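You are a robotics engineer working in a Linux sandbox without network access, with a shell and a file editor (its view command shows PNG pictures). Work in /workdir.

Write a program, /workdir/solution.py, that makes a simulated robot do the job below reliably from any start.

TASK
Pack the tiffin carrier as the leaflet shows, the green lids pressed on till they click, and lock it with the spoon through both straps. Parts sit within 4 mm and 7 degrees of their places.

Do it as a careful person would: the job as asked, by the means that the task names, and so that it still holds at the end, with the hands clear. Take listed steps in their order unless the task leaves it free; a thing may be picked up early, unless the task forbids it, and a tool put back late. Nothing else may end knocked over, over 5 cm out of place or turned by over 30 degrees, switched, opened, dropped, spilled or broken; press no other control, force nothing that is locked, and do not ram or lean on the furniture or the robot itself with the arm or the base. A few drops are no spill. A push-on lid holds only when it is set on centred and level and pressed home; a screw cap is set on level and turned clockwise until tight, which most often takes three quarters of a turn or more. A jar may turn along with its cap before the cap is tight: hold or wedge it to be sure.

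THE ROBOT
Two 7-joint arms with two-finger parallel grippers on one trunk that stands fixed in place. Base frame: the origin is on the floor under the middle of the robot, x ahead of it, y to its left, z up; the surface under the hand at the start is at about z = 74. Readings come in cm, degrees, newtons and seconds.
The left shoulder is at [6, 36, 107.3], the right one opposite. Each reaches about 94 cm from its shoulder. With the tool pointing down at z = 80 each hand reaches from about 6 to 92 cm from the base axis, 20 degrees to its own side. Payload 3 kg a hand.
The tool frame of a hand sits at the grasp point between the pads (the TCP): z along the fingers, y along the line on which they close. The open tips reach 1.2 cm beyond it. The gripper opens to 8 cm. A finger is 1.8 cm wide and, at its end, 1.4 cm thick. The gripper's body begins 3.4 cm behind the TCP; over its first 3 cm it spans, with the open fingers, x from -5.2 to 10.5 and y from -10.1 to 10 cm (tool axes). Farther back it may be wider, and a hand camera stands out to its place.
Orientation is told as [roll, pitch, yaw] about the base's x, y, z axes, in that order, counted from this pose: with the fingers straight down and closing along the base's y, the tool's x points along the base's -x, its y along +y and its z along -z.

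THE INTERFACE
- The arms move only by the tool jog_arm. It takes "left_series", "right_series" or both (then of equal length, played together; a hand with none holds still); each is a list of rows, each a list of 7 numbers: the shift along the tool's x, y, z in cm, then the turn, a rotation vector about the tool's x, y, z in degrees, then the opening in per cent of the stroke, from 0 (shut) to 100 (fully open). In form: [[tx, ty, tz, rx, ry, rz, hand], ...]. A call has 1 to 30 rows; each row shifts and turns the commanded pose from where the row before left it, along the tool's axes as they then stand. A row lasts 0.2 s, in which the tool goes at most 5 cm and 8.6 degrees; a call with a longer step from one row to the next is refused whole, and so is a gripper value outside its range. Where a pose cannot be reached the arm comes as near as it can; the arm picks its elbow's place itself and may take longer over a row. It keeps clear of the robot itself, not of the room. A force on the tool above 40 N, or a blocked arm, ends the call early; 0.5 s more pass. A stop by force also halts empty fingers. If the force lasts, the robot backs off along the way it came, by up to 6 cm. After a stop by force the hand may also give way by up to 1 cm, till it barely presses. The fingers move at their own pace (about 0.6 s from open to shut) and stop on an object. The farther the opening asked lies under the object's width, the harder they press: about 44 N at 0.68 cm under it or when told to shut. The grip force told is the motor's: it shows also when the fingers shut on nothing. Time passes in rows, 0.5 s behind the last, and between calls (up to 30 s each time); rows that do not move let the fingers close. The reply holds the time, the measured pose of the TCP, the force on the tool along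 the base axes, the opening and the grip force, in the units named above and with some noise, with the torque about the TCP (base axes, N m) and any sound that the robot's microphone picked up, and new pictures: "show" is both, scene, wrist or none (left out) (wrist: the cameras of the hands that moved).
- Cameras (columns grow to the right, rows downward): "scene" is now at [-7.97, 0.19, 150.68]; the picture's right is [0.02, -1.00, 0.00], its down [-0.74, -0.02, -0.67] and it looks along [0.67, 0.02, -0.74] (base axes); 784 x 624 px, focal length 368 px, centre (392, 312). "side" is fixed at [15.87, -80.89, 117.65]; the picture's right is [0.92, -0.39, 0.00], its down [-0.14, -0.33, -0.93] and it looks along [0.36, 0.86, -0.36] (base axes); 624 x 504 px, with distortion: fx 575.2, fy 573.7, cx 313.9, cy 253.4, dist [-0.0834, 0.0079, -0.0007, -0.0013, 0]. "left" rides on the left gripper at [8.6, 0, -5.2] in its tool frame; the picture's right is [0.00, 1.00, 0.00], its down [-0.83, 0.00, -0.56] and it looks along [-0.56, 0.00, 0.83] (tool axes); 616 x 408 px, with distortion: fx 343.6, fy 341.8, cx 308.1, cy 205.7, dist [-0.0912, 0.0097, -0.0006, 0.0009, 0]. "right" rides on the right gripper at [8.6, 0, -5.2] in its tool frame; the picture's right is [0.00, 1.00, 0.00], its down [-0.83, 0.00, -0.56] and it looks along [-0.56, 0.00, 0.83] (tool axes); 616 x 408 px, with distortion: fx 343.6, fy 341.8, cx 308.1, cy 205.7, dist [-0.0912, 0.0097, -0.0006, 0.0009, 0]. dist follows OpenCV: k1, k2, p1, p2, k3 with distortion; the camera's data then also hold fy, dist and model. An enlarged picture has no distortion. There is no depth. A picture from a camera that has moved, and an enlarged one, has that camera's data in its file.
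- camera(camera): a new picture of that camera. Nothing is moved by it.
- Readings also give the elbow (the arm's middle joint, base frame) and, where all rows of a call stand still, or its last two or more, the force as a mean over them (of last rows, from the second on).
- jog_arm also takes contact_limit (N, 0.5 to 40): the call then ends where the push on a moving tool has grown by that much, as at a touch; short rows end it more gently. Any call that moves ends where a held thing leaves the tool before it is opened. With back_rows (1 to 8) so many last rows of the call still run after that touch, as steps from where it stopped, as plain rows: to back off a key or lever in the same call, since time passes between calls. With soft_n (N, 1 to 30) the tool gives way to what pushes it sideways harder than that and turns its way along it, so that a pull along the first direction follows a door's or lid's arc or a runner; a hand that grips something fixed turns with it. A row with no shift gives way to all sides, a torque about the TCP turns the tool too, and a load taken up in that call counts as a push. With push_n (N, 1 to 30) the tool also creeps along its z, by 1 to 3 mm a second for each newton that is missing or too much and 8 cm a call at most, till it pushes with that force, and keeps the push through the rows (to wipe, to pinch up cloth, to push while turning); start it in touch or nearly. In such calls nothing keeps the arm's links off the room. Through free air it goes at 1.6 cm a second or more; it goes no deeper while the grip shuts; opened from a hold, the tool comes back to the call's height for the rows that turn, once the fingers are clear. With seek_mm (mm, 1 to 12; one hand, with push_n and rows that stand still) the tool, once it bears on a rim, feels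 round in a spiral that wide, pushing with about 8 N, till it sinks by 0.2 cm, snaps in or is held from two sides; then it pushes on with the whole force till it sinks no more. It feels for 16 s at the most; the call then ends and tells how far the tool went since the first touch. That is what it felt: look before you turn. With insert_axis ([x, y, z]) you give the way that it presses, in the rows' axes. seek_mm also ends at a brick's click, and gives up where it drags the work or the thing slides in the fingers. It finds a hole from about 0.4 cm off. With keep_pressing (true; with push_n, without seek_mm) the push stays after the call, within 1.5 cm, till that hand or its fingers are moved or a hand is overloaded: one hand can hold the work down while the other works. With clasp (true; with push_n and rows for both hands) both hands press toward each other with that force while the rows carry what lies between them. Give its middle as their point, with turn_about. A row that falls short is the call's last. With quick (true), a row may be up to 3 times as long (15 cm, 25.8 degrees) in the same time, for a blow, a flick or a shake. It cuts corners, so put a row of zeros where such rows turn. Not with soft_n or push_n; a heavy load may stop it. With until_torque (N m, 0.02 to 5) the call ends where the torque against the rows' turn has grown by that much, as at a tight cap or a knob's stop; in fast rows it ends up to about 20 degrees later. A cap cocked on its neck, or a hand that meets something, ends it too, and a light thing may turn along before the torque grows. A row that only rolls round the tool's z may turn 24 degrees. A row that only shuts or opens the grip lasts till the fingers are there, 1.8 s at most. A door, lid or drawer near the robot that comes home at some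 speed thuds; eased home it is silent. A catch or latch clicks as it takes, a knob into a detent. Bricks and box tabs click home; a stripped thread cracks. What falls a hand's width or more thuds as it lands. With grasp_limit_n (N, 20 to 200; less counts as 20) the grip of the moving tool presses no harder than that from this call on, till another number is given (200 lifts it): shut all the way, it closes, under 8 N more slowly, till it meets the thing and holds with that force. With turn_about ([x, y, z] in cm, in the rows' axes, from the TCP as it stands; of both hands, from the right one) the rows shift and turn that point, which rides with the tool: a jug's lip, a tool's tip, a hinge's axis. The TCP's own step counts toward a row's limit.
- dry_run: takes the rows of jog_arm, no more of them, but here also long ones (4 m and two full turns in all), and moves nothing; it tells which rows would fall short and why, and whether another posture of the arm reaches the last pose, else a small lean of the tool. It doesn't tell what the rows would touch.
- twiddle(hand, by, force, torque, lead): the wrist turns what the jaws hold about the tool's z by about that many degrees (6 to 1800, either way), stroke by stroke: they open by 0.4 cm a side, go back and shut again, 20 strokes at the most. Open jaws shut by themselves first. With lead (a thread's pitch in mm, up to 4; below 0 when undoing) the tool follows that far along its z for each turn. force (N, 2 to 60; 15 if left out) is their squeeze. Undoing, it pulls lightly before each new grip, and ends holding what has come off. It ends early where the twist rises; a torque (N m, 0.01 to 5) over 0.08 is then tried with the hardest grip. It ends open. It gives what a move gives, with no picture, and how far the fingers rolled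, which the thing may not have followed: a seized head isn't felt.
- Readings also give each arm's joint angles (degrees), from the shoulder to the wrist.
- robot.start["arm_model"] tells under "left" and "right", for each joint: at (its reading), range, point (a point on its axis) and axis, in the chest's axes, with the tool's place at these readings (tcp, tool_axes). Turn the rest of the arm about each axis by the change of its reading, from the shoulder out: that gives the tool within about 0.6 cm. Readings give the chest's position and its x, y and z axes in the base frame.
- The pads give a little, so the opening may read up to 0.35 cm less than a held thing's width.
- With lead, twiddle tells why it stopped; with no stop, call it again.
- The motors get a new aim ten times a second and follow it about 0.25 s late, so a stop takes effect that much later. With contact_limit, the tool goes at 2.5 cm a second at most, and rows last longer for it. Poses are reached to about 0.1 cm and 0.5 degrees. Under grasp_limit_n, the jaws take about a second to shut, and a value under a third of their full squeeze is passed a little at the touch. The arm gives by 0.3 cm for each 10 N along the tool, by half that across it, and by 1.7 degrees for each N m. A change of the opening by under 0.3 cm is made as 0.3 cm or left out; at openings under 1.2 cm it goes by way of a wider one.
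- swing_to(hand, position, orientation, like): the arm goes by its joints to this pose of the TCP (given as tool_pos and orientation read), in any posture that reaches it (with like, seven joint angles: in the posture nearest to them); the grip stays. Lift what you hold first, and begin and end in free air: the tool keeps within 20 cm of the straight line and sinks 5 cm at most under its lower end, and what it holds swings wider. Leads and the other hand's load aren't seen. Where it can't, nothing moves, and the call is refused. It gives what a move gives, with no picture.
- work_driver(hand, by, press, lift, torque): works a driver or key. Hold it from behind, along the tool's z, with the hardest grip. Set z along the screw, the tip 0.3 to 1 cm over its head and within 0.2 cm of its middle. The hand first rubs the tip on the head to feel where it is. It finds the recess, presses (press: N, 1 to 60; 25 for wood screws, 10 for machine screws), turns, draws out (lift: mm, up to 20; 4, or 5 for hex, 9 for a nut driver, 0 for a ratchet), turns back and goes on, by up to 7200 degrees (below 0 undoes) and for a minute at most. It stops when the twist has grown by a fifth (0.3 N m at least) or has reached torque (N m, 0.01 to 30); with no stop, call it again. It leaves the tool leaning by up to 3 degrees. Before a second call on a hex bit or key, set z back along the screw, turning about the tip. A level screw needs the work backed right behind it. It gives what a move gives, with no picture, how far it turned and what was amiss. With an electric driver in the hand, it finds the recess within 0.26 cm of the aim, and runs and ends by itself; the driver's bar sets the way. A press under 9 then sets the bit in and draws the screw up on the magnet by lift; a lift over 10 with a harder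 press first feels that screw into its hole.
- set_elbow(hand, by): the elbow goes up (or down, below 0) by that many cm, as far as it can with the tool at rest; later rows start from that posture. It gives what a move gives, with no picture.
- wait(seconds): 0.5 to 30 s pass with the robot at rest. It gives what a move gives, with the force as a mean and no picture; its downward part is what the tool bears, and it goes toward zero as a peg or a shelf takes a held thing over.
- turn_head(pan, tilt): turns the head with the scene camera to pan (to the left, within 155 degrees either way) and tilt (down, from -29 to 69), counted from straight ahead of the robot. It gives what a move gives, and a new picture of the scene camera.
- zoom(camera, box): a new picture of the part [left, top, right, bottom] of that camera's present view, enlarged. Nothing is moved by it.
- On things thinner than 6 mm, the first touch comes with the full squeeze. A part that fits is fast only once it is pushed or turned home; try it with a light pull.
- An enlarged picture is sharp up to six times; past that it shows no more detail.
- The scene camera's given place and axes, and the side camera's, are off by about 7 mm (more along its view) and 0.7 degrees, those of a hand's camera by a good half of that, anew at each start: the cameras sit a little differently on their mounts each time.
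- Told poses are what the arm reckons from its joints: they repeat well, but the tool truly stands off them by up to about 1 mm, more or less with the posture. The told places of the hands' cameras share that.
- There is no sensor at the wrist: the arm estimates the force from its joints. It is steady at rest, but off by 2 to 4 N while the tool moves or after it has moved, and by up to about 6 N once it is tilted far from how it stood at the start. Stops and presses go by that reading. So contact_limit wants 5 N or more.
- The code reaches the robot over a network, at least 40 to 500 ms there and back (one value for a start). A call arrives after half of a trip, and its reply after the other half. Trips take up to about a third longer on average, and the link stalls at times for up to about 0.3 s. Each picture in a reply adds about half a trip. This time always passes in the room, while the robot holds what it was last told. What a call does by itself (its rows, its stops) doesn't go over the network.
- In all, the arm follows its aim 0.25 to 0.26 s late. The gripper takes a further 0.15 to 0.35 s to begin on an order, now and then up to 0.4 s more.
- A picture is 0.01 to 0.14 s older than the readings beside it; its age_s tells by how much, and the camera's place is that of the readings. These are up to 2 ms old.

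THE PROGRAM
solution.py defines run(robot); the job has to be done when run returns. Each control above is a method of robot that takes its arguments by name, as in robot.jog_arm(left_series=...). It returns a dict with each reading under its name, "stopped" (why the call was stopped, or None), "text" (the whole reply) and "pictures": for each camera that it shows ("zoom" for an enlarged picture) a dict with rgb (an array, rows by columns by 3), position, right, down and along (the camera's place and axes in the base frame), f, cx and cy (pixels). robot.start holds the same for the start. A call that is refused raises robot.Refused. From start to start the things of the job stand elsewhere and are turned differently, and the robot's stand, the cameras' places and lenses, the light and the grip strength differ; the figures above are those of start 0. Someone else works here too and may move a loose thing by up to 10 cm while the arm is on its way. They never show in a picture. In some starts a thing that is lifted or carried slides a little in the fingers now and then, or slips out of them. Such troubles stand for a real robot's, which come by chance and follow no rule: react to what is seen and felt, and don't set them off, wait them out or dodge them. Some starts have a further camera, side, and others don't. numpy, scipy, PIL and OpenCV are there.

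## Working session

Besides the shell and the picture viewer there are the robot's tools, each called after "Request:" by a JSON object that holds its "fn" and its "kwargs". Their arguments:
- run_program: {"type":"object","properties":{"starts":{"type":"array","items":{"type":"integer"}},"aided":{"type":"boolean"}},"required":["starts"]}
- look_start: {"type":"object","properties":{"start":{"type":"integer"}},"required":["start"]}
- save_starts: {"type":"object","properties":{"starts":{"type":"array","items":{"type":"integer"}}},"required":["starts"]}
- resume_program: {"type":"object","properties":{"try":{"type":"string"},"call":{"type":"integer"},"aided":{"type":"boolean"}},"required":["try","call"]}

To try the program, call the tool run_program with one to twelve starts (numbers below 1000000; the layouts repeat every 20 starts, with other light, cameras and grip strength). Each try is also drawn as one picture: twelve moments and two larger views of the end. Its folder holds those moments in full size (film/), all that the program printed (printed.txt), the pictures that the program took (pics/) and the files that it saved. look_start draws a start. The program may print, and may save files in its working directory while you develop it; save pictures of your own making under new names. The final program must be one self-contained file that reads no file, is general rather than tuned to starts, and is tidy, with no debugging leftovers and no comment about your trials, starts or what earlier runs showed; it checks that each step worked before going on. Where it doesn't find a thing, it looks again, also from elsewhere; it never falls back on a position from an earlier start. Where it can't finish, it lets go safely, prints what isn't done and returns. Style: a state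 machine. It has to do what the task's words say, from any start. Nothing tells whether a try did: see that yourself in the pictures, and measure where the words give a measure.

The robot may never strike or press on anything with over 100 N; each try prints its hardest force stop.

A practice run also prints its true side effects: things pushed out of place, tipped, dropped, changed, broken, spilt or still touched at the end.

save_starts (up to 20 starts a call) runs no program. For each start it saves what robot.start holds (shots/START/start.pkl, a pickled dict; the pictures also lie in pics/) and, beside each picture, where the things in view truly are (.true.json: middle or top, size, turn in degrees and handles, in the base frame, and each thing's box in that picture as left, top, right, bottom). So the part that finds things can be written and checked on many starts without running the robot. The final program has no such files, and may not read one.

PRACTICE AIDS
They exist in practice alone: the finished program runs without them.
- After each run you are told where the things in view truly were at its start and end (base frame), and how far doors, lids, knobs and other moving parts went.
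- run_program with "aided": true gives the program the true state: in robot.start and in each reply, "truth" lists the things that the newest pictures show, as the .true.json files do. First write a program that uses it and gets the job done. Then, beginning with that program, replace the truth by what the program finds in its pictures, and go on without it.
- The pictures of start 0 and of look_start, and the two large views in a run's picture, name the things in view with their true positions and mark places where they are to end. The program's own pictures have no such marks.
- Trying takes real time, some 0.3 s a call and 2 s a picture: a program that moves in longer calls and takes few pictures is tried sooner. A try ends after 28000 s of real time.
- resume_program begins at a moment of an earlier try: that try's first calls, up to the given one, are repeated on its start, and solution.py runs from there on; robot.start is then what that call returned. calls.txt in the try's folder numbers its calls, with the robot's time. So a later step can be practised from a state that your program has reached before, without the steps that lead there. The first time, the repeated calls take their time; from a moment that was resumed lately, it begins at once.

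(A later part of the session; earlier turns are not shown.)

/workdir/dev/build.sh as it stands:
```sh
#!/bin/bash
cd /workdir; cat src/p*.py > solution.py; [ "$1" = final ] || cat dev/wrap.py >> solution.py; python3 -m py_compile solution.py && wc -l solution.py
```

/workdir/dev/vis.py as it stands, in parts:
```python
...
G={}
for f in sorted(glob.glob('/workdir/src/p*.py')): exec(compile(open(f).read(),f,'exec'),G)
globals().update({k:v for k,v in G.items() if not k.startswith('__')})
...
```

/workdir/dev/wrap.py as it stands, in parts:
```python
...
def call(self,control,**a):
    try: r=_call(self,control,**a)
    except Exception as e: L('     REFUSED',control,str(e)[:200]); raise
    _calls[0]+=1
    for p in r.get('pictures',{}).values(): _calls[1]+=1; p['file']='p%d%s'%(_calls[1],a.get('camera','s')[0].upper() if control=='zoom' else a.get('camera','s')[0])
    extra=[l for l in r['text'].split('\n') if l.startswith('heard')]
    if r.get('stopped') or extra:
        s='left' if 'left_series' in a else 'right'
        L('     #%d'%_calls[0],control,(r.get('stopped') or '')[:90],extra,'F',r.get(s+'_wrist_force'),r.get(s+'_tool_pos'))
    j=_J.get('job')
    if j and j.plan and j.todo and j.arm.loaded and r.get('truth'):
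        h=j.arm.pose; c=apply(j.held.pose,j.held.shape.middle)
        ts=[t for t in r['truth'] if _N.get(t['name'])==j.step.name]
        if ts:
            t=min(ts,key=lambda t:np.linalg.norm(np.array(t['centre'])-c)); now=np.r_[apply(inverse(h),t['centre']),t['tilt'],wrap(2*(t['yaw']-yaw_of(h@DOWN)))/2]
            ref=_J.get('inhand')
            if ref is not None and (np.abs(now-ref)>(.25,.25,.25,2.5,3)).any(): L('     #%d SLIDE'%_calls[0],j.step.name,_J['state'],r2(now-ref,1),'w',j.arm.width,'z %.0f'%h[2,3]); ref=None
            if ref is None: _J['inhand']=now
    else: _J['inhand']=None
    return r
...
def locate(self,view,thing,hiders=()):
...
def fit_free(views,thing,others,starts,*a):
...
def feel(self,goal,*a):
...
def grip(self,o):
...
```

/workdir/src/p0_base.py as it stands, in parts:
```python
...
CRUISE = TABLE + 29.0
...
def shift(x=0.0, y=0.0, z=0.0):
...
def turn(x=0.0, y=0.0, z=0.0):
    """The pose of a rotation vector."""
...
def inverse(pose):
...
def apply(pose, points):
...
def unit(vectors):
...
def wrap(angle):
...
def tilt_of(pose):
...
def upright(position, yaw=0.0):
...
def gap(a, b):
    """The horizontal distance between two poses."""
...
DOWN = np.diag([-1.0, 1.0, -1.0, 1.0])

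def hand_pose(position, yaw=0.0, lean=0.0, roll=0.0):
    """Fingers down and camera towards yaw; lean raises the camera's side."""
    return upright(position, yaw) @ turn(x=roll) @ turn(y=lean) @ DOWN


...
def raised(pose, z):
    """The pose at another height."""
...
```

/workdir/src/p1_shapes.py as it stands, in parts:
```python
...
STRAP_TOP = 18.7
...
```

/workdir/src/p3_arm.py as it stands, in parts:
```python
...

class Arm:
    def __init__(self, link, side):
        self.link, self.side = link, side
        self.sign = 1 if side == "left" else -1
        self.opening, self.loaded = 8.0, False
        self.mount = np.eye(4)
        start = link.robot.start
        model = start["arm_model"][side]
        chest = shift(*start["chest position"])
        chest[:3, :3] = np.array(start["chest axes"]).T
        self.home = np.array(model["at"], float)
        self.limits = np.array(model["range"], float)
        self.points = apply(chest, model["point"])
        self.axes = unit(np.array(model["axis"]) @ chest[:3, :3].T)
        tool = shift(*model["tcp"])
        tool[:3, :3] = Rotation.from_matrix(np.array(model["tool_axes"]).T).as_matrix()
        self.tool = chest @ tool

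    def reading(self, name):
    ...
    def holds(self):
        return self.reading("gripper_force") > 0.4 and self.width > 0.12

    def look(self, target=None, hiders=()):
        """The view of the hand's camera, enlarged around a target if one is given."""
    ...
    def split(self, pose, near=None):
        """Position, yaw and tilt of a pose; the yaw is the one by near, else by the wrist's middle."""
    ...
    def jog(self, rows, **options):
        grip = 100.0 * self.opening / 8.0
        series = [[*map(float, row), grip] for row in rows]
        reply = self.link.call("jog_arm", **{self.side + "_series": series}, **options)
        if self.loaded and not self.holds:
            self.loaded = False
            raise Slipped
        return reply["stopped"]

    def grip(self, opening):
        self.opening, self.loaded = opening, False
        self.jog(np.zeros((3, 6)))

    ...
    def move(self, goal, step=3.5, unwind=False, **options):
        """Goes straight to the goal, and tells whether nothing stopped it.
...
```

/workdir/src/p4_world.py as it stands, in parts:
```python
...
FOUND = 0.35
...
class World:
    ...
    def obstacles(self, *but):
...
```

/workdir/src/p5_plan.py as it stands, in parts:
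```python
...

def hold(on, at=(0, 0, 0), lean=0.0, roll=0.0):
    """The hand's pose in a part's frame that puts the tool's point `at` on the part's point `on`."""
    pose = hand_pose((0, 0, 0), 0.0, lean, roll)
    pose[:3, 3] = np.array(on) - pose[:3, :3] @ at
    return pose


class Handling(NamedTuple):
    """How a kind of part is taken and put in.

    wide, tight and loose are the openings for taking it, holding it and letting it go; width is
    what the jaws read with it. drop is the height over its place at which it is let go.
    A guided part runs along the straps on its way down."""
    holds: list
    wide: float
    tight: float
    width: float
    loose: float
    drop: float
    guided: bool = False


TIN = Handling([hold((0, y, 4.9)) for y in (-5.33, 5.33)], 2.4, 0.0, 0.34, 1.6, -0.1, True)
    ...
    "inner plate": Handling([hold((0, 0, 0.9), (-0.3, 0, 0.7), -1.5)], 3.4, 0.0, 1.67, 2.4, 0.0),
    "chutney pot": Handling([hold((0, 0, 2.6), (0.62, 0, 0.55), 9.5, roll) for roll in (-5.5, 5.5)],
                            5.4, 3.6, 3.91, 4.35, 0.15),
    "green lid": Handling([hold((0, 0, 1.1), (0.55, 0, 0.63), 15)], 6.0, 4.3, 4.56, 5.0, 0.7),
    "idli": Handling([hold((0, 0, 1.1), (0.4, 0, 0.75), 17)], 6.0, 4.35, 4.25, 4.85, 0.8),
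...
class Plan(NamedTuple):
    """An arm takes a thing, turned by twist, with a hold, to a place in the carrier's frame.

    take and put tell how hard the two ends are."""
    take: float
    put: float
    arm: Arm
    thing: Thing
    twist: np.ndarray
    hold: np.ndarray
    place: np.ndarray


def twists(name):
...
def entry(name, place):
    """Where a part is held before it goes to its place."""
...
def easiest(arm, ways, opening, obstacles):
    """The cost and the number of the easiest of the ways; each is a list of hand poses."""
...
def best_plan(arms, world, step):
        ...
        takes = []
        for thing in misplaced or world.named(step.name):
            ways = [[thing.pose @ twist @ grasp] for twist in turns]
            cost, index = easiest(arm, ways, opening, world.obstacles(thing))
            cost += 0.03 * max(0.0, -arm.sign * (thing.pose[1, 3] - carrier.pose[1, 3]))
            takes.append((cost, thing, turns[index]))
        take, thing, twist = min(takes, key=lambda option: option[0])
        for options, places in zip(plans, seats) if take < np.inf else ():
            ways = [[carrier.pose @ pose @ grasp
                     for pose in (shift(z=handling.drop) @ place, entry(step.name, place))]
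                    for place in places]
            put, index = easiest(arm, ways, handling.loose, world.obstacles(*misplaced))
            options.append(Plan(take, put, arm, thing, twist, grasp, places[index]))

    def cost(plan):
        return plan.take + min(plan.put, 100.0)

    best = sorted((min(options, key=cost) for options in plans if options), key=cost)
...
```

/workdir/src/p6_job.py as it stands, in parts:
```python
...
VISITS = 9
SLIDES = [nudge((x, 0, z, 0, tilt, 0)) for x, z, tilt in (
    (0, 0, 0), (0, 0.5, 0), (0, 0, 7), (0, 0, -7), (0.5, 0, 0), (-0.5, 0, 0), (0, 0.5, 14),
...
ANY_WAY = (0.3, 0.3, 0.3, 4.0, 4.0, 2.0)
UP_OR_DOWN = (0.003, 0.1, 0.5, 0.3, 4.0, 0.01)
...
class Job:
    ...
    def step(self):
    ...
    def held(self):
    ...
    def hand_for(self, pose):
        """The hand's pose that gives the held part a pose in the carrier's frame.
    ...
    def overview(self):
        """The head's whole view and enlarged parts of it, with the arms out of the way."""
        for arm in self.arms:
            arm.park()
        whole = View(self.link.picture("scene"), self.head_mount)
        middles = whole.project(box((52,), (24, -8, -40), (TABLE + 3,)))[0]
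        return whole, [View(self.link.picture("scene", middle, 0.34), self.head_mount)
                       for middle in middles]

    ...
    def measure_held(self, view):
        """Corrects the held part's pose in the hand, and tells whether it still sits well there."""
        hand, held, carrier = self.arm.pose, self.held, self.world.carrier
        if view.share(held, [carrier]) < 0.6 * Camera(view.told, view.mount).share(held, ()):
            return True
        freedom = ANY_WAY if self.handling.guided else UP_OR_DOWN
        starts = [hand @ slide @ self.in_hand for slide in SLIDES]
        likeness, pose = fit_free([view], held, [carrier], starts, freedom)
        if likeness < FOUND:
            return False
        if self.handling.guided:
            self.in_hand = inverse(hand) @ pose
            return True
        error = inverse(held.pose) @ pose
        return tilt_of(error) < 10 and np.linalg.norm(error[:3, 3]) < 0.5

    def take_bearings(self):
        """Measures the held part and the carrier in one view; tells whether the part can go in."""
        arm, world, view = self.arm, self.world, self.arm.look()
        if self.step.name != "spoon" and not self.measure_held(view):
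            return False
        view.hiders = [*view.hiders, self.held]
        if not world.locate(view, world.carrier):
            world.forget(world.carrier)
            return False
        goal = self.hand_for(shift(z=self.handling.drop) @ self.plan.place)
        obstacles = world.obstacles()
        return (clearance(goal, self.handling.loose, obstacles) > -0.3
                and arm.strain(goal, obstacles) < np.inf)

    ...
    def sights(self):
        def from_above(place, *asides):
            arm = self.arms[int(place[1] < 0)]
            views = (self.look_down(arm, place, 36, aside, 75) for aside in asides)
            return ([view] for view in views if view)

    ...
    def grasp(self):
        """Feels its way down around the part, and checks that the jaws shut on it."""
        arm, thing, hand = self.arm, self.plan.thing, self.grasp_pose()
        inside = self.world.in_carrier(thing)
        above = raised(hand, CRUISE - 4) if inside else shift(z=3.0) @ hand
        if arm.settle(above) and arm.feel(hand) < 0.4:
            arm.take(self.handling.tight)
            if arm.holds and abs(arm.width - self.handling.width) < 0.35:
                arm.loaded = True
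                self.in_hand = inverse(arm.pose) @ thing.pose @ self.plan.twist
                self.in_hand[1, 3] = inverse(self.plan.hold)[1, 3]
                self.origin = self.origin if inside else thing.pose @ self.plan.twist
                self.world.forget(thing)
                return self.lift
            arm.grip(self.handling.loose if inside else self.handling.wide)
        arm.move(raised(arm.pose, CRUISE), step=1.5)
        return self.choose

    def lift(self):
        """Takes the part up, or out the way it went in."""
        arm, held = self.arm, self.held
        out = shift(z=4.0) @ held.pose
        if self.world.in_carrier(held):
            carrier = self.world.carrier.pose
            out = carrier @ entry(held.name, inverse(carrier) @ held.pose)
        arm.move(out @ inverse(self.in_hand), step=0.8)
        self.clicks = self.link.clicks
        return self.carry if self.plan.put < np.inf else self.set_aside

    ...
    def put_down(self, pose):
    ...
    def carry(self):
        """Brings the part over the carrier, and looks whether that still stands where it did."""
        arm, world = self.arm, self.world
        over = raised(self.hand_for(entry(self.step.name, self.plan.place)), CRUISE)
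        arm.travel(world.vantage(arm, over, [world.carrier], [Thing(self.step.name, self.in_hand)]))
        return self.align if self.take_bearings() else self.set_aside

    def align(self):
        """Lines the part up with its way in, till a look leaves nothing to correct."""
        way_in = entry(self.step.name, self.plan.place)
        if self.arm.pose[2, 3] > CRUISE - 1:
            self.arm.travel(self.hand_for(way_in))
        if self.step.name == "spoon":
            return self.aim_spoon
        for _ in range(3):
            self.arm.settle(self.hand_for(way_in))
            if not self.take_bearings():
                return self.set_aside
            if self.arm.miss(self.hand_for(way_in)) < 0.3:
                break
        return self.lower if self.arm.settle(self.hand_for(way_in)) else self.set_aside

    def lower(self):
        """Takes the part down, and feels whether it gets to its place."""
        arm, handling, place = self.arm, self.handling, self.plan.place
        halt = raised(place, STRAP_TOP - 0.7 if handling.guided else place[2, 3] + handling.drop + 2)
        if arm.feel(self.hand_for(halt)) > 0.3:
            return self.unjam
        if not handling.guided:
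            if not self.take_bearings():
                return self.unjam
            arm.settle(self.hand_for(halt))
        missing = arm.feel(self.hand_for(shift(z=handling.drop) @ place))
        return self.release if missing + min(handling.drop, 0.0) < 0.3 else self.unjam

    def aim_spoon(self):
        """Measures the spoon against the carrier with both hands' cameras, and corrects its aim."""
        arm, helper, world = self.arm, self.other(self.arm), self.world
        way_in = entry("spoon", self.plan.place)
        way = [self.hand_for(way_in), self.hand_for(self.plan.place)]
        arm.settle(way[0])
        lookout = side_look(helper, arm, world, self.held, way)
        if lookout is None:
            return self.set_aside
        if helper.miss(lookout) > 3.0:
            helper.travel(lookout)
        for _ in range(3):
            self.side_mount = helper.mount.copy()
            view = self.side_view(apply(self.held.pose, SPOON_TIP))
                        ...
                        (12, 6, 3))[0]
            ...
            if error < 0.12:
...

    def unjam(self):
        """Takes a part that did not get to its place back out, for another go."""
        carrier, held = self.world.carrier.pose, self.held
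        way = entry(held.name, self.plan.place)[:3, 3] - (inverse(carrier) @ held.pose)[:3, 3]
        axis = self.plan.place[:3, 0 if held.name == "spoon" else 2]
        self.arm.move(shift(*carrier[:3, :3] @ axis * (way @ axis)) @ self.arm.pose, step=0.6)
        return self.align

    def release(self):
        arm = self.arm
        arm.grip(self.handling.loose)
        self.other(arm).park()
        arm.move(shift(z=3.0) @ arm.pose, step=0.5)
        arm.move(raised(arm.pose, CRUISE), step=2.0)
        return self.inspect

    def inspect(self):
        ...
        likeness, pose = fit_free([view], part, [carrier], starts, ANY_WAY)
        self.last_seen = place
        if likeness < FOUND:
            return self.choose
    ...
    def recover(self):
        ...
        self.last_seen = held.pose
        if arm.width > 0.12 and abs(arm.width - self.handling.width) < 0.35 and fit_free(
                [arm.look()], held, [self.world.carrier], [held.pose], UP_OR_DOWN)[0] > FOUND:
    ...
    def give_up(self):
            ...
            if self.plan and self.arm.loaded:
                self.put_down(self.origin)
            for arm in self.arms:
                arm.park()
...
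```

```bash
cd /workdir && cat > dev/ed.py <<'EOF'
def sub(f,a,b,n=1):
    s=open(f).read(); assert s.count(a)>=1,(f,a); open(f,'w').write(s.replace(a,b) if n==0 else s.replace(a,b,n))
def between(f,a,b,new):
    s=open(f).read(); i=s.index(a); j=s.index(b,i) if b else len(s); open(f,'w').write(s[:i]+new+s[j:])
P0,P1,P2,P3,P4,P5,P6=['/workdir/src/'+n+'.py' for n in 'p0_base p1_shapes p2_vision p3_arm p4_world p5_plan p6_job'.split()]
W='/workdir/dev/wrap.py'
EOF
cd dev && python3 - <<'EOF'
from ed import *
sub(P5,'''def hold(on, at=(0, 0, 0), lean=0.0, roll=0.0):''','''def hold(on, at=(0, 0, 0), lean=0.0):''')
sub(P5,'''hand_pose((0, 0, 0), 0.0, lean, roll)''','''hand_pose((0, 0, 0), 0.0, lean)''')
sub(P0,'''def hand_pose(position, yaw=0.0, lean=0.0, roll=0.0):
    """Fingers down and camera towards yaw; lean raises the camera's side."""
    return upright(position, yaw) @ turn(x=roll) @ turn(y=lean) @ DOWN''','''def hand_pose(position, yaw=0.0, lean=0.0):
    """Fingers down and camera facing yaw; lean raises the camera's side."""
    return upright(position, yaw) @ turn(y=lean) @ DOWN''')
sub(P5,'''    A guided part runs along the straps on its way down."""''','''    A guided part runs along the straps on its way down. cants are the sideways tilts with which
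    the part may go in, so that the hand's camera gets past a strap."""''')
sub(P5,'''    guided: bool = False
''','''    guided: bool = False
    cants: tuple = (0.0,)
''')
between(P5,'''    "chutney pot": Handling(''','''    "green lid": Handling''','''    "chutney pot": Handling([hold((0, 0, 2.6), (0.65, 0, -0.2), 13.5)], 5.4, 3.6, 3.9, 4.4, 0.45,
                            cants=(-5.3, 5.3)),
''')
sub(P5,'''    take and put tell how hard the two ends are."""''','''    take and put tell how hard the two ends are; release is the pose in which it lets go."""''')
sub(P5,'''    place: np.ndarray
''','''    place: np.ndarray
    release: np.ndarray
''')
between(P5,'''            ways = [[carrier.pose @ pose @ grasp
''','''    def cost(plan)''','''            ends = [(place, shift(z=handling.drop) @ place @ turn(x=cant))
                    for place in places for cant in handling.cants]
            ways = [[carrier.pose @ pose @ grasp for pose in (release, entry(step.name, release))]
                    for _, release in ends]
            put, index = easiest(arm, ways, handling.loose, world.obstacles(*misplaced))
            options.append(Plan(take, put, arm, thing, twist, grasp, *ends[index]))

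''')
sub(P6,'entry(self.step.name, self.plan.place)','entry(self.step.name, self.plan.release)',0)
sub(P6,'''goal = self.hand_for(shift(z=self.handling.drop) @ self.plan.place)''','''goal = self.hand_for(self.plan.release)''')
between(P6,'''    def lower(self):''','''    def aim_spoon''','''    def lower(self):
        """Takes the part down, and feels whether it gets to its place."""
        arm, handling, release = self.arm, self.handling, self.plan.release
        halt = raised(release, STRAP_TOP - 0.7) if handling.guided else shift(z=2.0) @ release
        if arm.feel(self.hand_for(halt)) > 0.3:
            return self.unjam
        if not handling.guided and self.carrier_moved():
            return self.unjam
        missing = arm.feel(self.hand_for(release))
        return self.release if missing + min(handling.drop, 0.0) < 0.3 else self.unjam

    def carrier_moved(self):
        """Whether a look from inside the carrier, which is too close to measure it, shows a shift."""
        carrier = self.world.carrier
        before = carrier.pose
        self.world.locate(self.arm.look(hiders=[self.held]), carrier)
        seen, carrier.pose = carrier.pose, before
        return gap(seen, before) > 0.6

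''')
between(P6,'''        freedom = ANY_WAY if self.handling.guided''','''    def take_bearings''','''        guided = self.handling.guided
        starts = [shift(z=-sag) @ held.pose @ turn(y=tilt)
                  for tilt in ((0, 7, -7) if guided else (0,)) for sag in (0, 0.4, 0.8, -0.3)]
        likeness, pose = fit_free([view], held, [carrier], starts, ANY_WAY if guided else UP_OR_DOWN)
        if likeness < FOUND or tilt_of(inverse(held.pose) @ pose) > (15 if guided else 8):
            return False
        if not guided:
            pose[:3, :3] = held.pose[:3, :3]
        self.in_hand = inverse(hand) @ pose
        return True

''')
between(P6,'SLIDES = [','ANY_WAY','')
sub(P6,'''            return self.set_aside
        arm.grip(self.handling.loose)
        arm.move(raised(arm.pose, max(arm.pose[2, 3], CRUISE)), step=1.5)
        over_carrier = gap(self.last_seen, self.world.carrier.pose) < 6.0
        return self.inspect if over_carrier else self.choose
''','''            return self.set_aside
        arm.grip(self.handling.loose)
        arm.move(raised(arm.pose, max(arm.pose[2, 3], CRUISE)), step=1.5)
        return self.inspect
''')
sub(P6,'''        self.last_seen = place
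        if likeness < FOUND:''','''        if likeness < FOUND:''')
sub(P6,'''        arm = self.arm
        arm.grip(self.handling.loose)
        self.other''','''        arm, self.last_seen = self.arm, self.held.pose
        arm.grip(self.handling.loose)
        self.other''')
sub(P6,'''                arm.loaded = True
''','''                arm.load = arm.width
''')
sub(P6,'arm.loaded','arm.load',0)
sub(P3,'''self.opening, self.loaded = 8.0, False''','''self.opening, self.load = 8.0, 0.0''')
sub(P3,'''        if self.loaded and not self.holds:
            self.loaded = False
            raise Slipped''','''        if self.load and self.width < self.load - 0.18:
            self.load = 0.0
            raise Slipped''')
sub(P3,'''self.opening, self.loaded = opening, False''','''self.opening, self.load = opening, 0.0''')
sub(P3,'self.loaded','self.load',0)
sub(P3,'''class Arm:
''','''class Arm:
    """One arm and its hand; load is the width of what it carries, or 0."""

''')
sub(P3,'''self.reading("gripper_force") > 0.4 and''','''self.reading("gripper_force") > 1.0 and''')
sub(W,'j.arm.loaded','j.arm.load')
sub(W,"(.25,.25,.25,2.5,3)","(.2,.2,.2,6.5 if j.step.name=='chutney pot' else 2.5,5)")
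EOF
cd ..; dev/build.sh; grep -n "plan.place\|loaded" src/p6_job.py | cut -c1-140
```

```text
1899 solution.py
316:        way_in = entry("spoon", self.plan.place)
317:        way = [self.hand_for(way_in), self.hand_for(self.plan.place)]
351:        arm, carrier, place = self.arm, self.world.carrier, self.plan.place
366:        way = entry(held.name, self.plan.place)[:3, 3] - (inverse(carrier) @ held.pose)[:3, 3]
367:        axis = self.plan.place[:3, 0 if held.name == "spoon" else 2]
382:        part = Thing(name, carrier.pose @ self.plan.place)
388:        place = carrier.pose @ self.plan.place
```

```bash
cd /workdir/dev && python3 - <<'EOF'
from ed import *
sub(P3,'''        if self.load and self.width < self.load - 0.18:
''','''        slack = "left the tool" in (reply["stopped"] or "") and not self.holds
        if self.load and (slack or self.width < self.load - 0.18):
''')
between(P6,'''    def unjam(self):''','''    def release(self):''','''    def unjam(self):
        """Takes a part that did not get to its place back out, for another go."""
        self.withdraw()
        return self.align

    def withdraw(self):
        """If the held part is on its way into the carrier, takes it back out along that way."""
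        release = self.plan.release
        start, end = (apply(self.world.carrier.pose, pose[:3, 3])
                      for pose in (entry(self.step.name, release), release))
        out, here = unit(start - end), self.held.pose[:3, 3]
        way = (start - here) @ out
        if way > 0.0 and np.linalg.norm(start - here - way * out) < 4.0:
            self.arm.move(shift(*way * out) @ self.arm.pose, step=0.6)

''')
between(P6,'''        if arm.width > 0.12 and abs(''','''        arm.grip(self.handling.loose)
        arm.move(raised(arm.pose, max''','''        if abs(arm.width - self.handling.width) < min(0.25, self.handling.width / 2):
            arm.load = arm.width
            self.withdraw()
            if fit_free([arm.look()], self.held, [self.world.carrier], [self.held.pose],
                        UP_OR_DOWN)[0] > FOUND:
                return self.carry
''')
sub(P6,'''        arm, held = self.arm, self.held
        self.last_seen = held.pose
''','''        arm, self.last_seen = self.arm, self.held.pose
''')
sub(P6,'''        for arm in self.arms:
            if arm.pose[2, 3] < CRUISE:''','''        for arm in self.arms:
            if arm.load:
                self.withdraw()
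            if arm.pose[2, 3] < CRUISE:''')
sub(P6,'''                self.put_down(self.origin)
''','''                self.withdraw()
                self.put_down(self.origin)
''')
EOF
cd ..; dev/build.sh
```

```text
1912 solution.py
```

Request:
{"fn": "run_program", "kwargs": {"starts": [1,3,4,5,6,7,8,9], "aided": true}}

```text
start 1: the program ran to its end; ended at 682 s after 378 calls; force stops 0; side effects: none; picture: runs/020_start1/film.png
truly, at the start (base frame, cm): tiffin carrier frame middle [55.1, -2.6, 83.3], turned -175.0 degrees; rice tin middle [43.0, 14.4, 77.0], turned -89.0 degrees; small inner plate middle [59.0, -39.5, 75.2], turned -90.0 degrees; empty tiffin tin middle [42.7, 30.8, 77.0], turned -89.0 degrees; empty tiffin tin middle [58.6, 14.7, 77.0], turned -89.0 degrees; tiffin lid middle [58.3, 31.1, 75.6], turned -89.0 degrees; tiffin handle middle [60.8, -23.9, 77.3], turned -90.0 degrees; long locking spoon middle [38.3, -30.8, 75.7], turned -90.0 degrees; chutney pot middle [45.3, -19.7, 75.7], turned -90.0 degrees; small white idli middle [46.8, -34.7, 75.5], turned -90.0 degrees; chutney pot middle [71.6, -34.5, 75.3], turned 140.0 degrees; small white idli middle [46.8, -42.2, 75.5], turned -90.0 degrees; green pot lid middle [53.1, -19.7, 74.9], turned -90.0 degrees; green pot lid middle [53.4, -30.2, 74.9], turned -113.0 degrees; tin tray middle [50.7, 22.8, 74.7], turned -89.0 degrees; lunch tray middle [49.8, -30.7, 74.9], turned -90.0 degrees
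truly, at the end (base frame, cm): tiffin carrier frame middle [55.1, -2.6, 83.3], turned -174.0 degrees; rice tin middle [55.1, -2.6, 77.0], turned -174.0 degrees; small inner plate middle [55.1, -2.6, 78.0], turned -140.0 degrees; empty tiffin tin middle [42.7, 30.8, 77.0], turned -89.0 degrees; empty tiffin tin middle [55.1, -2.7, 81.6], turned -174.0 degrees; tiffin lid middle [58.3, 31.1, 75.6], turned -89.0 degrees; tiffin handle middle [60.8, -23.9, 77.3], turned -90.0 degrees; long locking spoon middle [38.3, -30.8, 75.7], turned -90.0 degrees; chutney pot middle [57.6, -2.5, 80.9], turned -9.0 degrees; small white idli middle [46.8, -34.7, 75.5], turned -90.0 degrees; chutney pot middle [52.7, -2.9, 80.9], turned -51.0 degrees; small white idli middle [46.8, -42.2, 75.5], turned -90.0 degrees; green pot lid middle [52.7, -2.9, 82.3], turned 169.0 degrees; green pot lid middle [57.6, -2.5, 82.2], turned -105.0 degrees; yellow t-shirt middle [55.4, 71.7, 76.8], its own corners (two of the hem, then the upper outer ends) [[53.1, 66.6, 74.1], [47.6, 76.8, 74.2], [47.2, 76.1, 74.2], [60.1, 69.3, 74.1]], the middle of its top edge [61.2, 76.5, 74.5], 19% lying open
search green lid #323; give_up green lid #376; Not done: green lid, empty tin, idli, idli, tiffin lid, handle, spoon
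t=682 cpu=69 calls=378

start 3: the program ran to its end; ended at 1059 s after 560 calls; force stops 0; side effects: none; picture: runs/020_start3/film.png
truly, at the start (base frame, cm): tiffin carrier frame middle [50.1, -17.9, 83.3], turned 94.0 degrees; rice tin middle [36.5, 2.4, 77.0], turned -93.0 degrees; small inner plate middle [54.0, -54.5, 75.2], turned -90.0 degrees; empty tiffin tin middle [37.3, 18.8, 77.0], turned -93.0 degrees; empty tiffin tin middle [52.1, 1.6, 77.0], turned -93.0 degrees; tiffin lid middle [52.8, 18.0, 75.6], turned -93.0 degrees; tiffin handle middle [57.3, -39.7, 77.3], turned -103.0 degrees; long locking spoon middle [33.3, -45.8, 75.7], turned -90.0 degrees; chutney pot middle [40.3, -34.7, 75.7], turned -90.0 degrees; small white idli middle [44.0, -50.6, 75.5], turned -179.0 degrees; chutney pot middle [40.3, -42.2, 75.7], turned -90.0 degrees; small white idli middle [41.8, -57.2, 75.5], turned -90.0 degrees; green pot lid middle [48.1, -34.7, 74.9], turned -90.0 degrees; green pot lid middle [48.7, -43.2, 74.9], turned -70.0 degrees; lunch tray middle [44.8, -45.7, 74.9], turned -90.0 degrees; tiffin leaflet middle [74.4, -21.1, 87.3], turned -86.0 degrees
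truly, at the end (base frame, cm): tiffin carrier frame middle [50.1, -17.9, 83.3], turned 91.0 degrees; rice tin middle [50.2, -17.9, 77.0], turned -89.0 degrees; small inner plate middle [50.1, -17.9, 78.0], turned -59.0 degrees; empty tiffin tin middle [50.1, -18.0, 86.2], turned -89.0 degrees; empty tiffin tin middle [50.1, -17.9, 81.6], turned -88.0 degrees; tiffin lid middle [50.1, -18.0, 89.4], turned 148.0 degrees; tiffin handle middle [50.2, -17.9, 93.7], turned -89.0 degrees; long locking spoon middle [50.3, -20.0, 91.1], turned -89.0 degrees; chutney pot middle [50.1, -20.5, 80.9], turned -104.0 degrees; small white idli middle [49.9, -15.3, 85.3], turned 33.0 degrees; chutney pot middle [50.0, -15.4, 80.9], turned -119.0 degrees; small white idli middle [50.0, -20.3, 85.3], turned 92.0 degrees; green pot lid middle [50.0, -15.4, 82.3], turned -119.0 degrees; green pot lid middle [50.1, -20.5, 82.2], turned 141.0 degrees; yellow t-shirt middle [50.4, 56.7, 76.8], its own corners (two of the hem, then the upper outer ends) [[48.1, 51.6, 74.1], [42.6, 61.8, 74.2], [42.2, 61.1, 74.2], [55.1, 54.3, 74.1]], the middle of its top edge [56.2, 61.5, 74.5], 19% lying open; lunch tray middle [44.8, -45.7, 74.9], turned -90.0 degrees
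search spoon #498; search spoon #514; The carrier is packed and locked.
t=1059 cpu=86 calls=558

start 4: the program ran to its end; ended at 698 s after 369 calls; force stops 0; side effects: none; picture: runs/020_start4/film.png
truly, at the start (base frame, cm): tiffin carrier frame middle [67.5, 0.6, 83.3], turned -91.0 degrees; rice tin middle [51.3, 20.1, 77.0], turned -93.0 degrees; small inner plate middle [69.1, -34.7, 75.2], turned -92.0 degrees; empty tiffin tin middle [52.0, 36.4, 77.0], turned -93.0 degrees; empty tiffin tin middle [67.0, 18.3, 77.0], turned -21.0 degrees; tiffin lid middle [69.8, 36.8, 75.6], turned -168.0 degrees; tiffin handle middle [72.2, -20.1, 77.3], turned 71.0 degrees; long locking spoon middle [48.7, -25.3, 75.7], turned -92.0 degrees; chutney pot middle [56.1, -14.4, 75.7], turned -92.0 degrees; small white idli middle [59.0, -29.2, 75.5], turned -83.0 degrees; chutney pot middle [55.9, -21.9, 75.7], turned -92.0 degrees; small white idli middle [56.8, -36.9, 75.5], turned -92.0 degrees; green pot lid middle [63.9, -14.7, 74.9], turned -92.0 degrees; green pot lid middle [63.7, -22.2, 74.9], turned -92.0 degrees; tin tray middle [59.4, 27.9, 74.7], turned -93.0 degrees; lunch tray middle [60.2, -25.6, 74.9], turned -92.0 degrees
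truly, at the end (base frame, cm): tiffin carrier frame middle [67.0, 0.6, 83.3], turned -97.0 degrees; rice tin middle [66.9, 0.6, 77.0], turned -96.0 degrees; small inner plate middle [67.0, 0.6, 78.0], turned -72.0 degrees; empty tiffin tin middle [66.9, 0.4, 81.6], turned 83.0 degrees; empty tiffin tin middle [67.0, 18.3, 77.0], turned -21.0 degrees; tiffin lid middle [69.8, 36.8, 75.6], turned -168.0 degrees; tiffin handle middle [72.2, -20.1, 77.3], turned 71.0 degrees; long locking spoon middle [48.7, -25.3, 75.7], turned -92.0 degrees; chutney pot middle [66.5, -2.2, 80.9], turned -73.0 degrees; small white idli middle [59.0, -29.2, 75.5], turned -83.0 degrees; chutney pot middle [67.2, 3.0, 80.9], turned 23.0 degrees; small white idli middle [56.8, -36.9, 75.5], turned -92.0 degrees; green pot lid middle [63.9, -14.7, 74.9], turned -92.0 degrees; green pot lid middle [66.5, -2.2, 82.3], turned -119.0 degrees
give_up green lid #368; Not done: green lid, green lid, empty tin, idli, idli, tiffin lid, handle, spoon
t=698 cpu=55 calls=369

start 5: the program ran to its end; ended at 587 s after 318 calls; force stops 0; side effects: none; picture: runs/020_start5/film.png
truly, at the start (base frame, cm): tiffin carrier frame middle [46.8, -14.8, 83.3], turned 135.0 degrees; rice tin middle [42.0, 4.1, 77.0], turned -90.0 degrees; small inner plate middle [59.0, -49.5, 75.2], turned -90.0 degrees; empty tiffin tin middle [42.0, 20.5, 77.0], turned -90.0 degrees; empty tiffin tin middle [57.6, 4.1, 77.0], turned -90.0 degrees; tiffin lid middle [59.4, 22.7, 75.6], turned 2.0 degrees; tiffin handle middle [60.8, -33.9, 77.3], turned -90.0 degrees; long locking spoon middle [38.3, -40.8, 75.7], turned -90.0 degrees; chutney pot middle [45.3, -29.7, 75.7], turned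 -90.0 degrees; small white idli middle [46.8, -44.7, 75.5], turned -90.0 degrees; chutney pot middle [45.3, -37.2, 75.7], turned -90.0 degrees; small white idli middle [46.8, -52.2, 75.5], turned -90.0 degrees; green pot lid middle [53.1, -29.7, 74.9], turned -90.0 degrees; green pot lid middle [54.8, -39.0, 74.9], turned 171.0 degrees; lunch tray middle [49.8, -40.7, 74.9], turned -90.0 degrees; tin tray middle [49.8, 12.3, 74.7], turned -90.0 degrees
truly, at the end (base frame, cm): tiffin carrier frame middle [46.8, -14.7, 83.3], turned 134.0 degrees; rice tin middle [46.9, -14.8, 77.0], turned 134.0 degrees; small inner plate middle [46.9, -14.7, 78.0], turned -106.0 degrees; empty tiffin tin middle [42.0, 20.5, 77.0], turned -90.0 degrees; empty tiffin tin middle [46.9, -14.8, 81.6], turned 134.0 degrees; tiffin lid middle [59.4, 22.7, 75.6], turned 2.0 degrees; tiffin handle middle [61.4, -34.0, 77.3], turned -87.0 degrees; long locking spoon middle [38.3, -40.8, 75.7], turned -90.0 degrees; chutney pot middle [45.2, -13.0, 80.9], turned -60.0 degrees; small white idli middle [46.8, -44.7, 75.5], turned -90.0 degrees; chutney pot middle [48.7, -16.6, 80.9], turned 120.0 degrees; small white idli middle [46.8, -52.2, 75.5], turned -90.0 degrees; green pot lid middle [53.1, -29.7, 74.9], turned -90.0 degrees; green pot lid middle [54.8, -39.0, 74.9], turned 171.0 degrees; yellow t-shirt middle [55.4, 61.7, 76.8], its own corners (two of the hem, then the upper outer ends) [[53.1, 56.6, 74.1], [47.6, 66.8, 74.2], [47.2, 66.1, 74.2], [60.1, 59.3, 74.1]], the middle of its top edge [61.2, 66.5, 74.5], 19% lying open; lunch tray middle [49.8, -40.7, 74.9], turned -90.0 degrees
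give_up green lid #317; Not done: green lid, green lid, empty tin, idli, idli, tiffin lid, handle, spoon
t=586 cpu=62 calls=318

start 6: the program ran to its end; ended at 793 s after 414 calls; force stops 0; side effects: none; picture: runs/020_start6/film.png
truly, at the start (base frame, cm): tiffin carrier frame middle [53.8, -10.6, 83.3], turned 19.0 degrees; rice tin middle [37.4, 10.2, 77.0], turned -93.0 degrees; small inner plate middle [54.0, -44.5, 75.2], turned -90.0 degrees; empty tiffin tin middle [38.3, 26.5, 77.0], turned -93.0 degrees; empty tiffin tin middle [53.0, 9.3, 77.0], turned -93.0 degrees; tiffin lid middle [53.8, 25.7, 75.6], turned -93.0 degrees; tiffin handle middle [55.8, -28.9, 77.3], turned -90.0 degrees; long locking spoon middle [33.3, -35.8, 75.7], turned -90.0 degrees; chutney pot middle [40.3, -24.7, 75.7], turned -90.0 degrees; small white idli middle [41.8, -39.7, 75.5], turned -90.0 degrees; chutney pot middle [40.3, -32.2, 75.7], turned -90.0 degrees; small white idli middle [41.8, -47.2, 75.5], turned -90.0 degrees; green pot lid middle [48.1, -24.7, 74.9], turned -90.0 degrees; green pot lid middle [48.1, -32.2, 74.9], turned -90.0 degrees; lunch tray middle [44.8, -35.7, 74.9], turned -90.0 degrees; tin tray middle [45.6, 17.9, 74.7], turned -93.0 degrees
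truly, at the end (base frame, cm): tiffin carrier frame middle [53.7, -10.6, 83.3], turned 20.0 degrees; rice tin middle [53.6, -10.6, 77.0], turned -160.0 degrees; small inner plate middle [53.5, -10.6, 78.0], turned -130.0 degrees; empty tiffin tin middle [38.3, 26.5, 77.0], turned -93.0 degrees; empty tiffin tin middle [53.5, -10.6, 81.6], turned 20.0 degrees; tiffin lid middle [53.8, 25.7, 75.6], turned -93.0 degrees; tiffin handle middle [55.8, -28.9, 77.3], turned -90.0 degrees; long locking spoon middle [33.3, -35.8, 75.7], turned -90.0 degrees; chutney pot middle [51.0, -11.4, 80.9], turned -175.0 degrees; small white idli middle [41.8, -39.7, 75.5], turned -90.0 degrees; chutney pot middle [55.9, -9.9, 80.9], turned 140.0 degrees; small white idli middle [41.8, -47.2, 75.5], turned -90.0 degrees; green pot lid middle [51.1, -11.4, 82.3], turned -27.0 degrees; green pot lid middle [55.9, -9.9, 82.2], turned -129.0 degrees; yellow t-shirt middle [50.4, 66.7, 76.8], its own corners (two of the hem, then the upper outer ends) [[48.1, 61.6, 74.1], [42.6, 71.8, 74.2], [42.2, 71.1, 74.2], [55.1, 64.3, 74.1]], the middle of its top edge [56.2, 71.5, 74.5], 19% lying open; lunch tray middle [44.8, -35.7, 74.9], turned -90.0 degrees
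set_aside green lid #347; search green lid #358; give_up green lid #412; Not done: green lid, empty tin, idli, idli, tiffin lid, handle, spoon
t=793 cpu=58 calls=414

start 7: the program ran to its end; ended at 1167 s after 600 calls; force stops 0; side effects: none; picture: runs/020_start7/film.png
truly, at the start (base frame, cm): tiffin carrier frame middle [64.3, -4.4, 83.3], turned -7.0 degrees; rice tin middle [51.5, 17.2, 77.0], turned -94.0 degrees; small inner plate middle [67.5, -39.0, 75.2], turned -94.0 degrees; empty tiffin tin middle [52.5, 33.6, 77.0], turned -94.0 degrees; empty tiffin tin middle [66.6, 14.1, 77.0], turned -67.0 degrees; tiffin lid middle [68.1, 32.6, 75.6], turned -94.0 degrees; tiffin handle middle [70.5, -23.5, 77.3], turned -94.0 degrees; long locking spoon middle [47.5, -28.8, 75.7], turned -94.0 degrees; chutney pot middle [55.3, -18.2, 75.7], turned -94.0 degrees; small white idli middle [81.5, -38.2, 75.1], turned 1.0 degrees; chutney pot middle [55.9, -30.5, 75.7], turned 25.0 degrees; small white idli middle [55.1, -40.7, 75.5], turned -94.0 degrees; green pot lid middle [63.1, -18.8, 74.9], turned -94.0 degrees; green pot lid middle [62.5, -26.3, 74.9], turned -94.0 degrees; lunch tray middle [59.0, -29.5, 74.9], turned -94.0 degrees; tin tray middle [59.8, 24.9, 74.7], turned -94.0 degrees
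truly, at the end (base frame, cm): tiffin carrier frame middle [64.4, -4.2, 83.3], turned -8.0 degrees; rice tin middle [64.4, -4.2, 77.0], turned 173.0 degrees; small inner plate middle [64.3, -4.3, 78.0], turned 17.0 degrees; empty tiffin tin middle [64.3, -4.2, 81.6], turned -8.0 degrees; empty tiffin tin middle [64.3, -4.1, 86.2], turned -8.0 degrees; tiffin lid middle [68.1, 32.6, 75.6], turned -94.0 degrees; tiffin handle middle [70.5, -23.5, 77.3], turned -94.0 degrees; long locking spoon middle [47.5, -28.8, 75.7], turned -94.0 degrees; chutney pot middle [61.8, -3.9, 80.9], turned -105.0 degrees; small white idli middle [66.8, -4.5, 85.3], turned -8.0 degrees; chutney pot middle [66.7, -4.5, 80.9], turned 121.0 degrees; small white idli middle [55.1, -40.7, 75.5], turned -94.0 degrees; green pot lid middle [61.8, -3.9, 82.2], turned 154.0 degrees; green pot lid middle [66.7, -4.5, 82.2], turned -72.0 degrees
set_aside idli #401; set_aside idli #428; search idli #506; search idli #545; give_up idli #598; Not done: idli, idli, tiffin lid, handle, spoon
t=1167 cpu=95 calls=600

start 8: the program ran to its end; ended at 1337 s after 651 calls; force stops 0; side effects: none; picture: runs/020_start8/film.png
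truly, at the start (base frame, cm): tiffin carrier frame middle [62.3, -6.0, 83.3], turned 21.0 degrees; rice tin middle [52.2, 14.0, 77.0], turned -92.0 degrees; small inner plate middle [69.0, -44.5, 75.2], turned -90.0 degrees; empty tiffin tin middle [52.9, 30.4, 77.0], turned -92.0 degrees; empty tiffin tin middle [67.7, 13.3, 77.0], turned -92.0 degrees; tiffin lid middle [68.9, 28.1, 75.6], turned 6.0 degrees; tiffin handle middle [70.8, -28.9, 77.3], turned -90.0 degrees; long locking spoon middle [48.3, -35.8, 75.7], turned -90.0 degrees; chutney pot middle [55.3, -24.7, 75.7], turned -90.0 degrees; small white idli middle [56.8, -39.7, 75.5], turned -90.0 degrees; chutney pot middle [80.7, -40.8, 75.3], turned 10.0 degrees; small white idli middle [56.8, -47.2, 75.5], turned -90.0 degrees; green pot lid middle [63.1, -24.7, 74.9], turned -90.0 degrees; green pot lid middle [63.1, -32.2, 74.9], turned -90.0 degrees; tin tray middle [60.3, 21.8, 74.7], turned -92.0 degrees; lunch tray middle [59.8, -35.7, 74.9], turned -90.0 degrees
truly, at the end (base frame, cm): tiffin carrier frame middle [62.5, -6.3, 83.3], turned 18.0 degrees; rice tin middle [62.5, -6.3, 77.0], turned -163.0 degrees; small inner plate middle [62.5, -6.2, 78.0], turned -140.0 degrees; empty tiffin tin middle [62.4, -6.3, 86.2], turned 17.0 degrees; empty tiffin tin middle [62.4, -6.3, 81.6], turned -163.0 degrees; tiffin lid middle [62.4, -6.4, 89.4], turned 55.0 degrees; tiffin handle middle [62.5, -6.2, 93.7], turned 17.0 degrees; long locking spoon middle [48.5, -36.1, 75.7], turned -90.0 degrees; chutney pot middle [60.0, -7.0, 80.9], turned 6.0 degrees; small white idli middle [64.9, -5.6, 85.3], turned 47.0 degrees; chutney pot middle [64.7, -5.6, 80.9], turned 13.0 degrees; small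 white idli middle [60.1, -7.2, 85.3], turned -163.0 degrees; green pot lid middle [60.0, -7.0, 82.3], turned -178.0 degrees; green pot lid middle [64.7, -5.6, 82.2], turned -40.0 degrees
give_up spoon #642; Not done: spoon
t=1337 cpu=104 calls=651

start 9: the program ran to its end; ended at 1106 s after 614 calls; force stops 0; side effects: tf idli1 broken; picture: runs/020_start9/film.png
truly, at the start (base frame, cm): tiffin carrier frame middle [63.1, -1.7, 83.3], turned 2.0 degrees; rice tin middle [46.4, 16.6, 77.0], turned -85.0 degrees; small inner plate middle [64.0, -39.5, 75.2], turned -90.0 degrees; empty tiffin tin middle [44.9, 33.0, 77.0], turned -85.0 degrees; empty tiffin tin middle [61.9, 18.0, 77.0], turned -85.0 degrees; tiffin lid middle [62.8, 33.6, 75.6], turned 22.0 degrees; tiffin handle middle [65.8, -23.9, 77.3], turned -90.0 degrees; long locking spoon middle [43.3, -30.8, 75.7], turned -90.0 degrees; chutney pot middle [50.3, -19.7, 75.7], turned -90.0 degrees; small white idli middle [76.0, -33.1, 75.1], turned -121.0 degrees; chutney pot middle [50.3, -27.2, 75.7], turned -90.0 degrees; small white idli middle [51.8, -42.2, 75.5], turned -90.0 degrees; green pot lid middle [58.1, -19.7, 74.9], turned -90.0 degrees; green pot lid middle [58.1, -27.2, 74.9], turned -90.0 degrees; lunch tray middle [54.8, -30.7, 74.9], turned -90.0 degrees; tin tray middle [53.4, 25.5, 74.7], turned -85.0 degrees
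truly, at the end (base frame, cm): tiffin carrier frame middle [63.1, -1.8, 83.3], turned 0.0 degrees; rice tin middle [63.1, -1.7, 77.0], turned 180.0 degrees; small inner plate middle [63.1, -1.7, 78.0], turned -148.0 degrees; empty tiffin tin middle [63.2, -1.7, 86.2], turned -179.0 degrees; empty tiffin tin middle [63.1, -1.7, 81.6], turned 180.0 degrees; tiffin lid middle [62.8, 33.6, 75.6], turned 22.0 degrees; tiffin handle middle [65.8, -23.9, 77.3], turned -90.0 degrees; long locking spoon middle [43.3, -30.8, 75.7], turned -90.0 degrees; chutney pot middle [60.6, -1.6, 80.9], turned -16.0 degrees; small white idli middle [76.0, -33.1, 75.1], turned -121.0 degrees; chutney pot middle [65.6, -1.8, 80.9], turned 120.0 degrees; small white idli middle [52.0, -42.1, 75.5], turned -90.0 degrees; green pot lid middle [60.6, -1.6, 82.2], turned 164.0 degrees; green pot lid middle [65.6, -1.8, 82.2], turned -61.0 degrees; yellow t-shirt middle [60.4, 71.7, 76.8], its own corners (two of the hem, then the upper outer ends) [[58.1, 66.6, 74.1], [52.6, 76.8, 74.2], [52.2, 76.1, 74.2], [65.1, 69.3, 74.1]], the middle of its top edge [66.2, 76.5, 74.5], 19% lying open
set_aside idli #378; set_aside idli #408; give_up idli #613; Not done: idli, idli, tiffin lid, handle, spoon
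t=1106 cpu=79 calls=614
```

```bash
cd /workdir && ls && ls runs | tail -20 && wc -l src/*.py dev/*.py && cat dev/build.sh
```

```text
__pycache__
dev
pics
runs
shots
solution.py
src
start0
view
013_start39
014_start0
015_start0
015_start1
016_start0
016_start1
017_start0
018_start0
019_start0
019_start1
019_start2
019_start3
020_start1
020_start3
020_start4
020_start5
020_start6
020_start7
020_start8
020_start9
    94 src/p0_base.py
   313 src/p1_shapes.py
   329 src/p2_vision.py
   267 src/p3_arm.py
   124 src/p4_world.py
   194 src/p5_plan.py
   478 src/p6_job.py
    36 dev/collect1.py
     6 dev/ed.py
    51 dev/ex.py
    17 dev/exp2.py
    42 dev/geo.py
    85 dev/lib.py
    19 dev/mont.py
    20 dev/search1.py
    24 dev/search2.py
    31 dev/search3.py
    26 dev/search4.py
    20 dev/search5.py
    16 dev/search6.py
    18 dev/show.py
    13 dev/t1.py
    65 dev/t2.py
    20 dev/t3.py
    17 dev/t4.py
     8 dev/t5.py
    33 dev/t6.py
    49 dev/vis.py
   113 dev/wrap.py
  2528 total
#!/bin/bash
cd /workdir; cat src/p*.py > solution.py; [ "$1" = final ] || cat dev/wrap.py >> solution.py; python3 -m py_compile solution.py && wc -l solution.py
```

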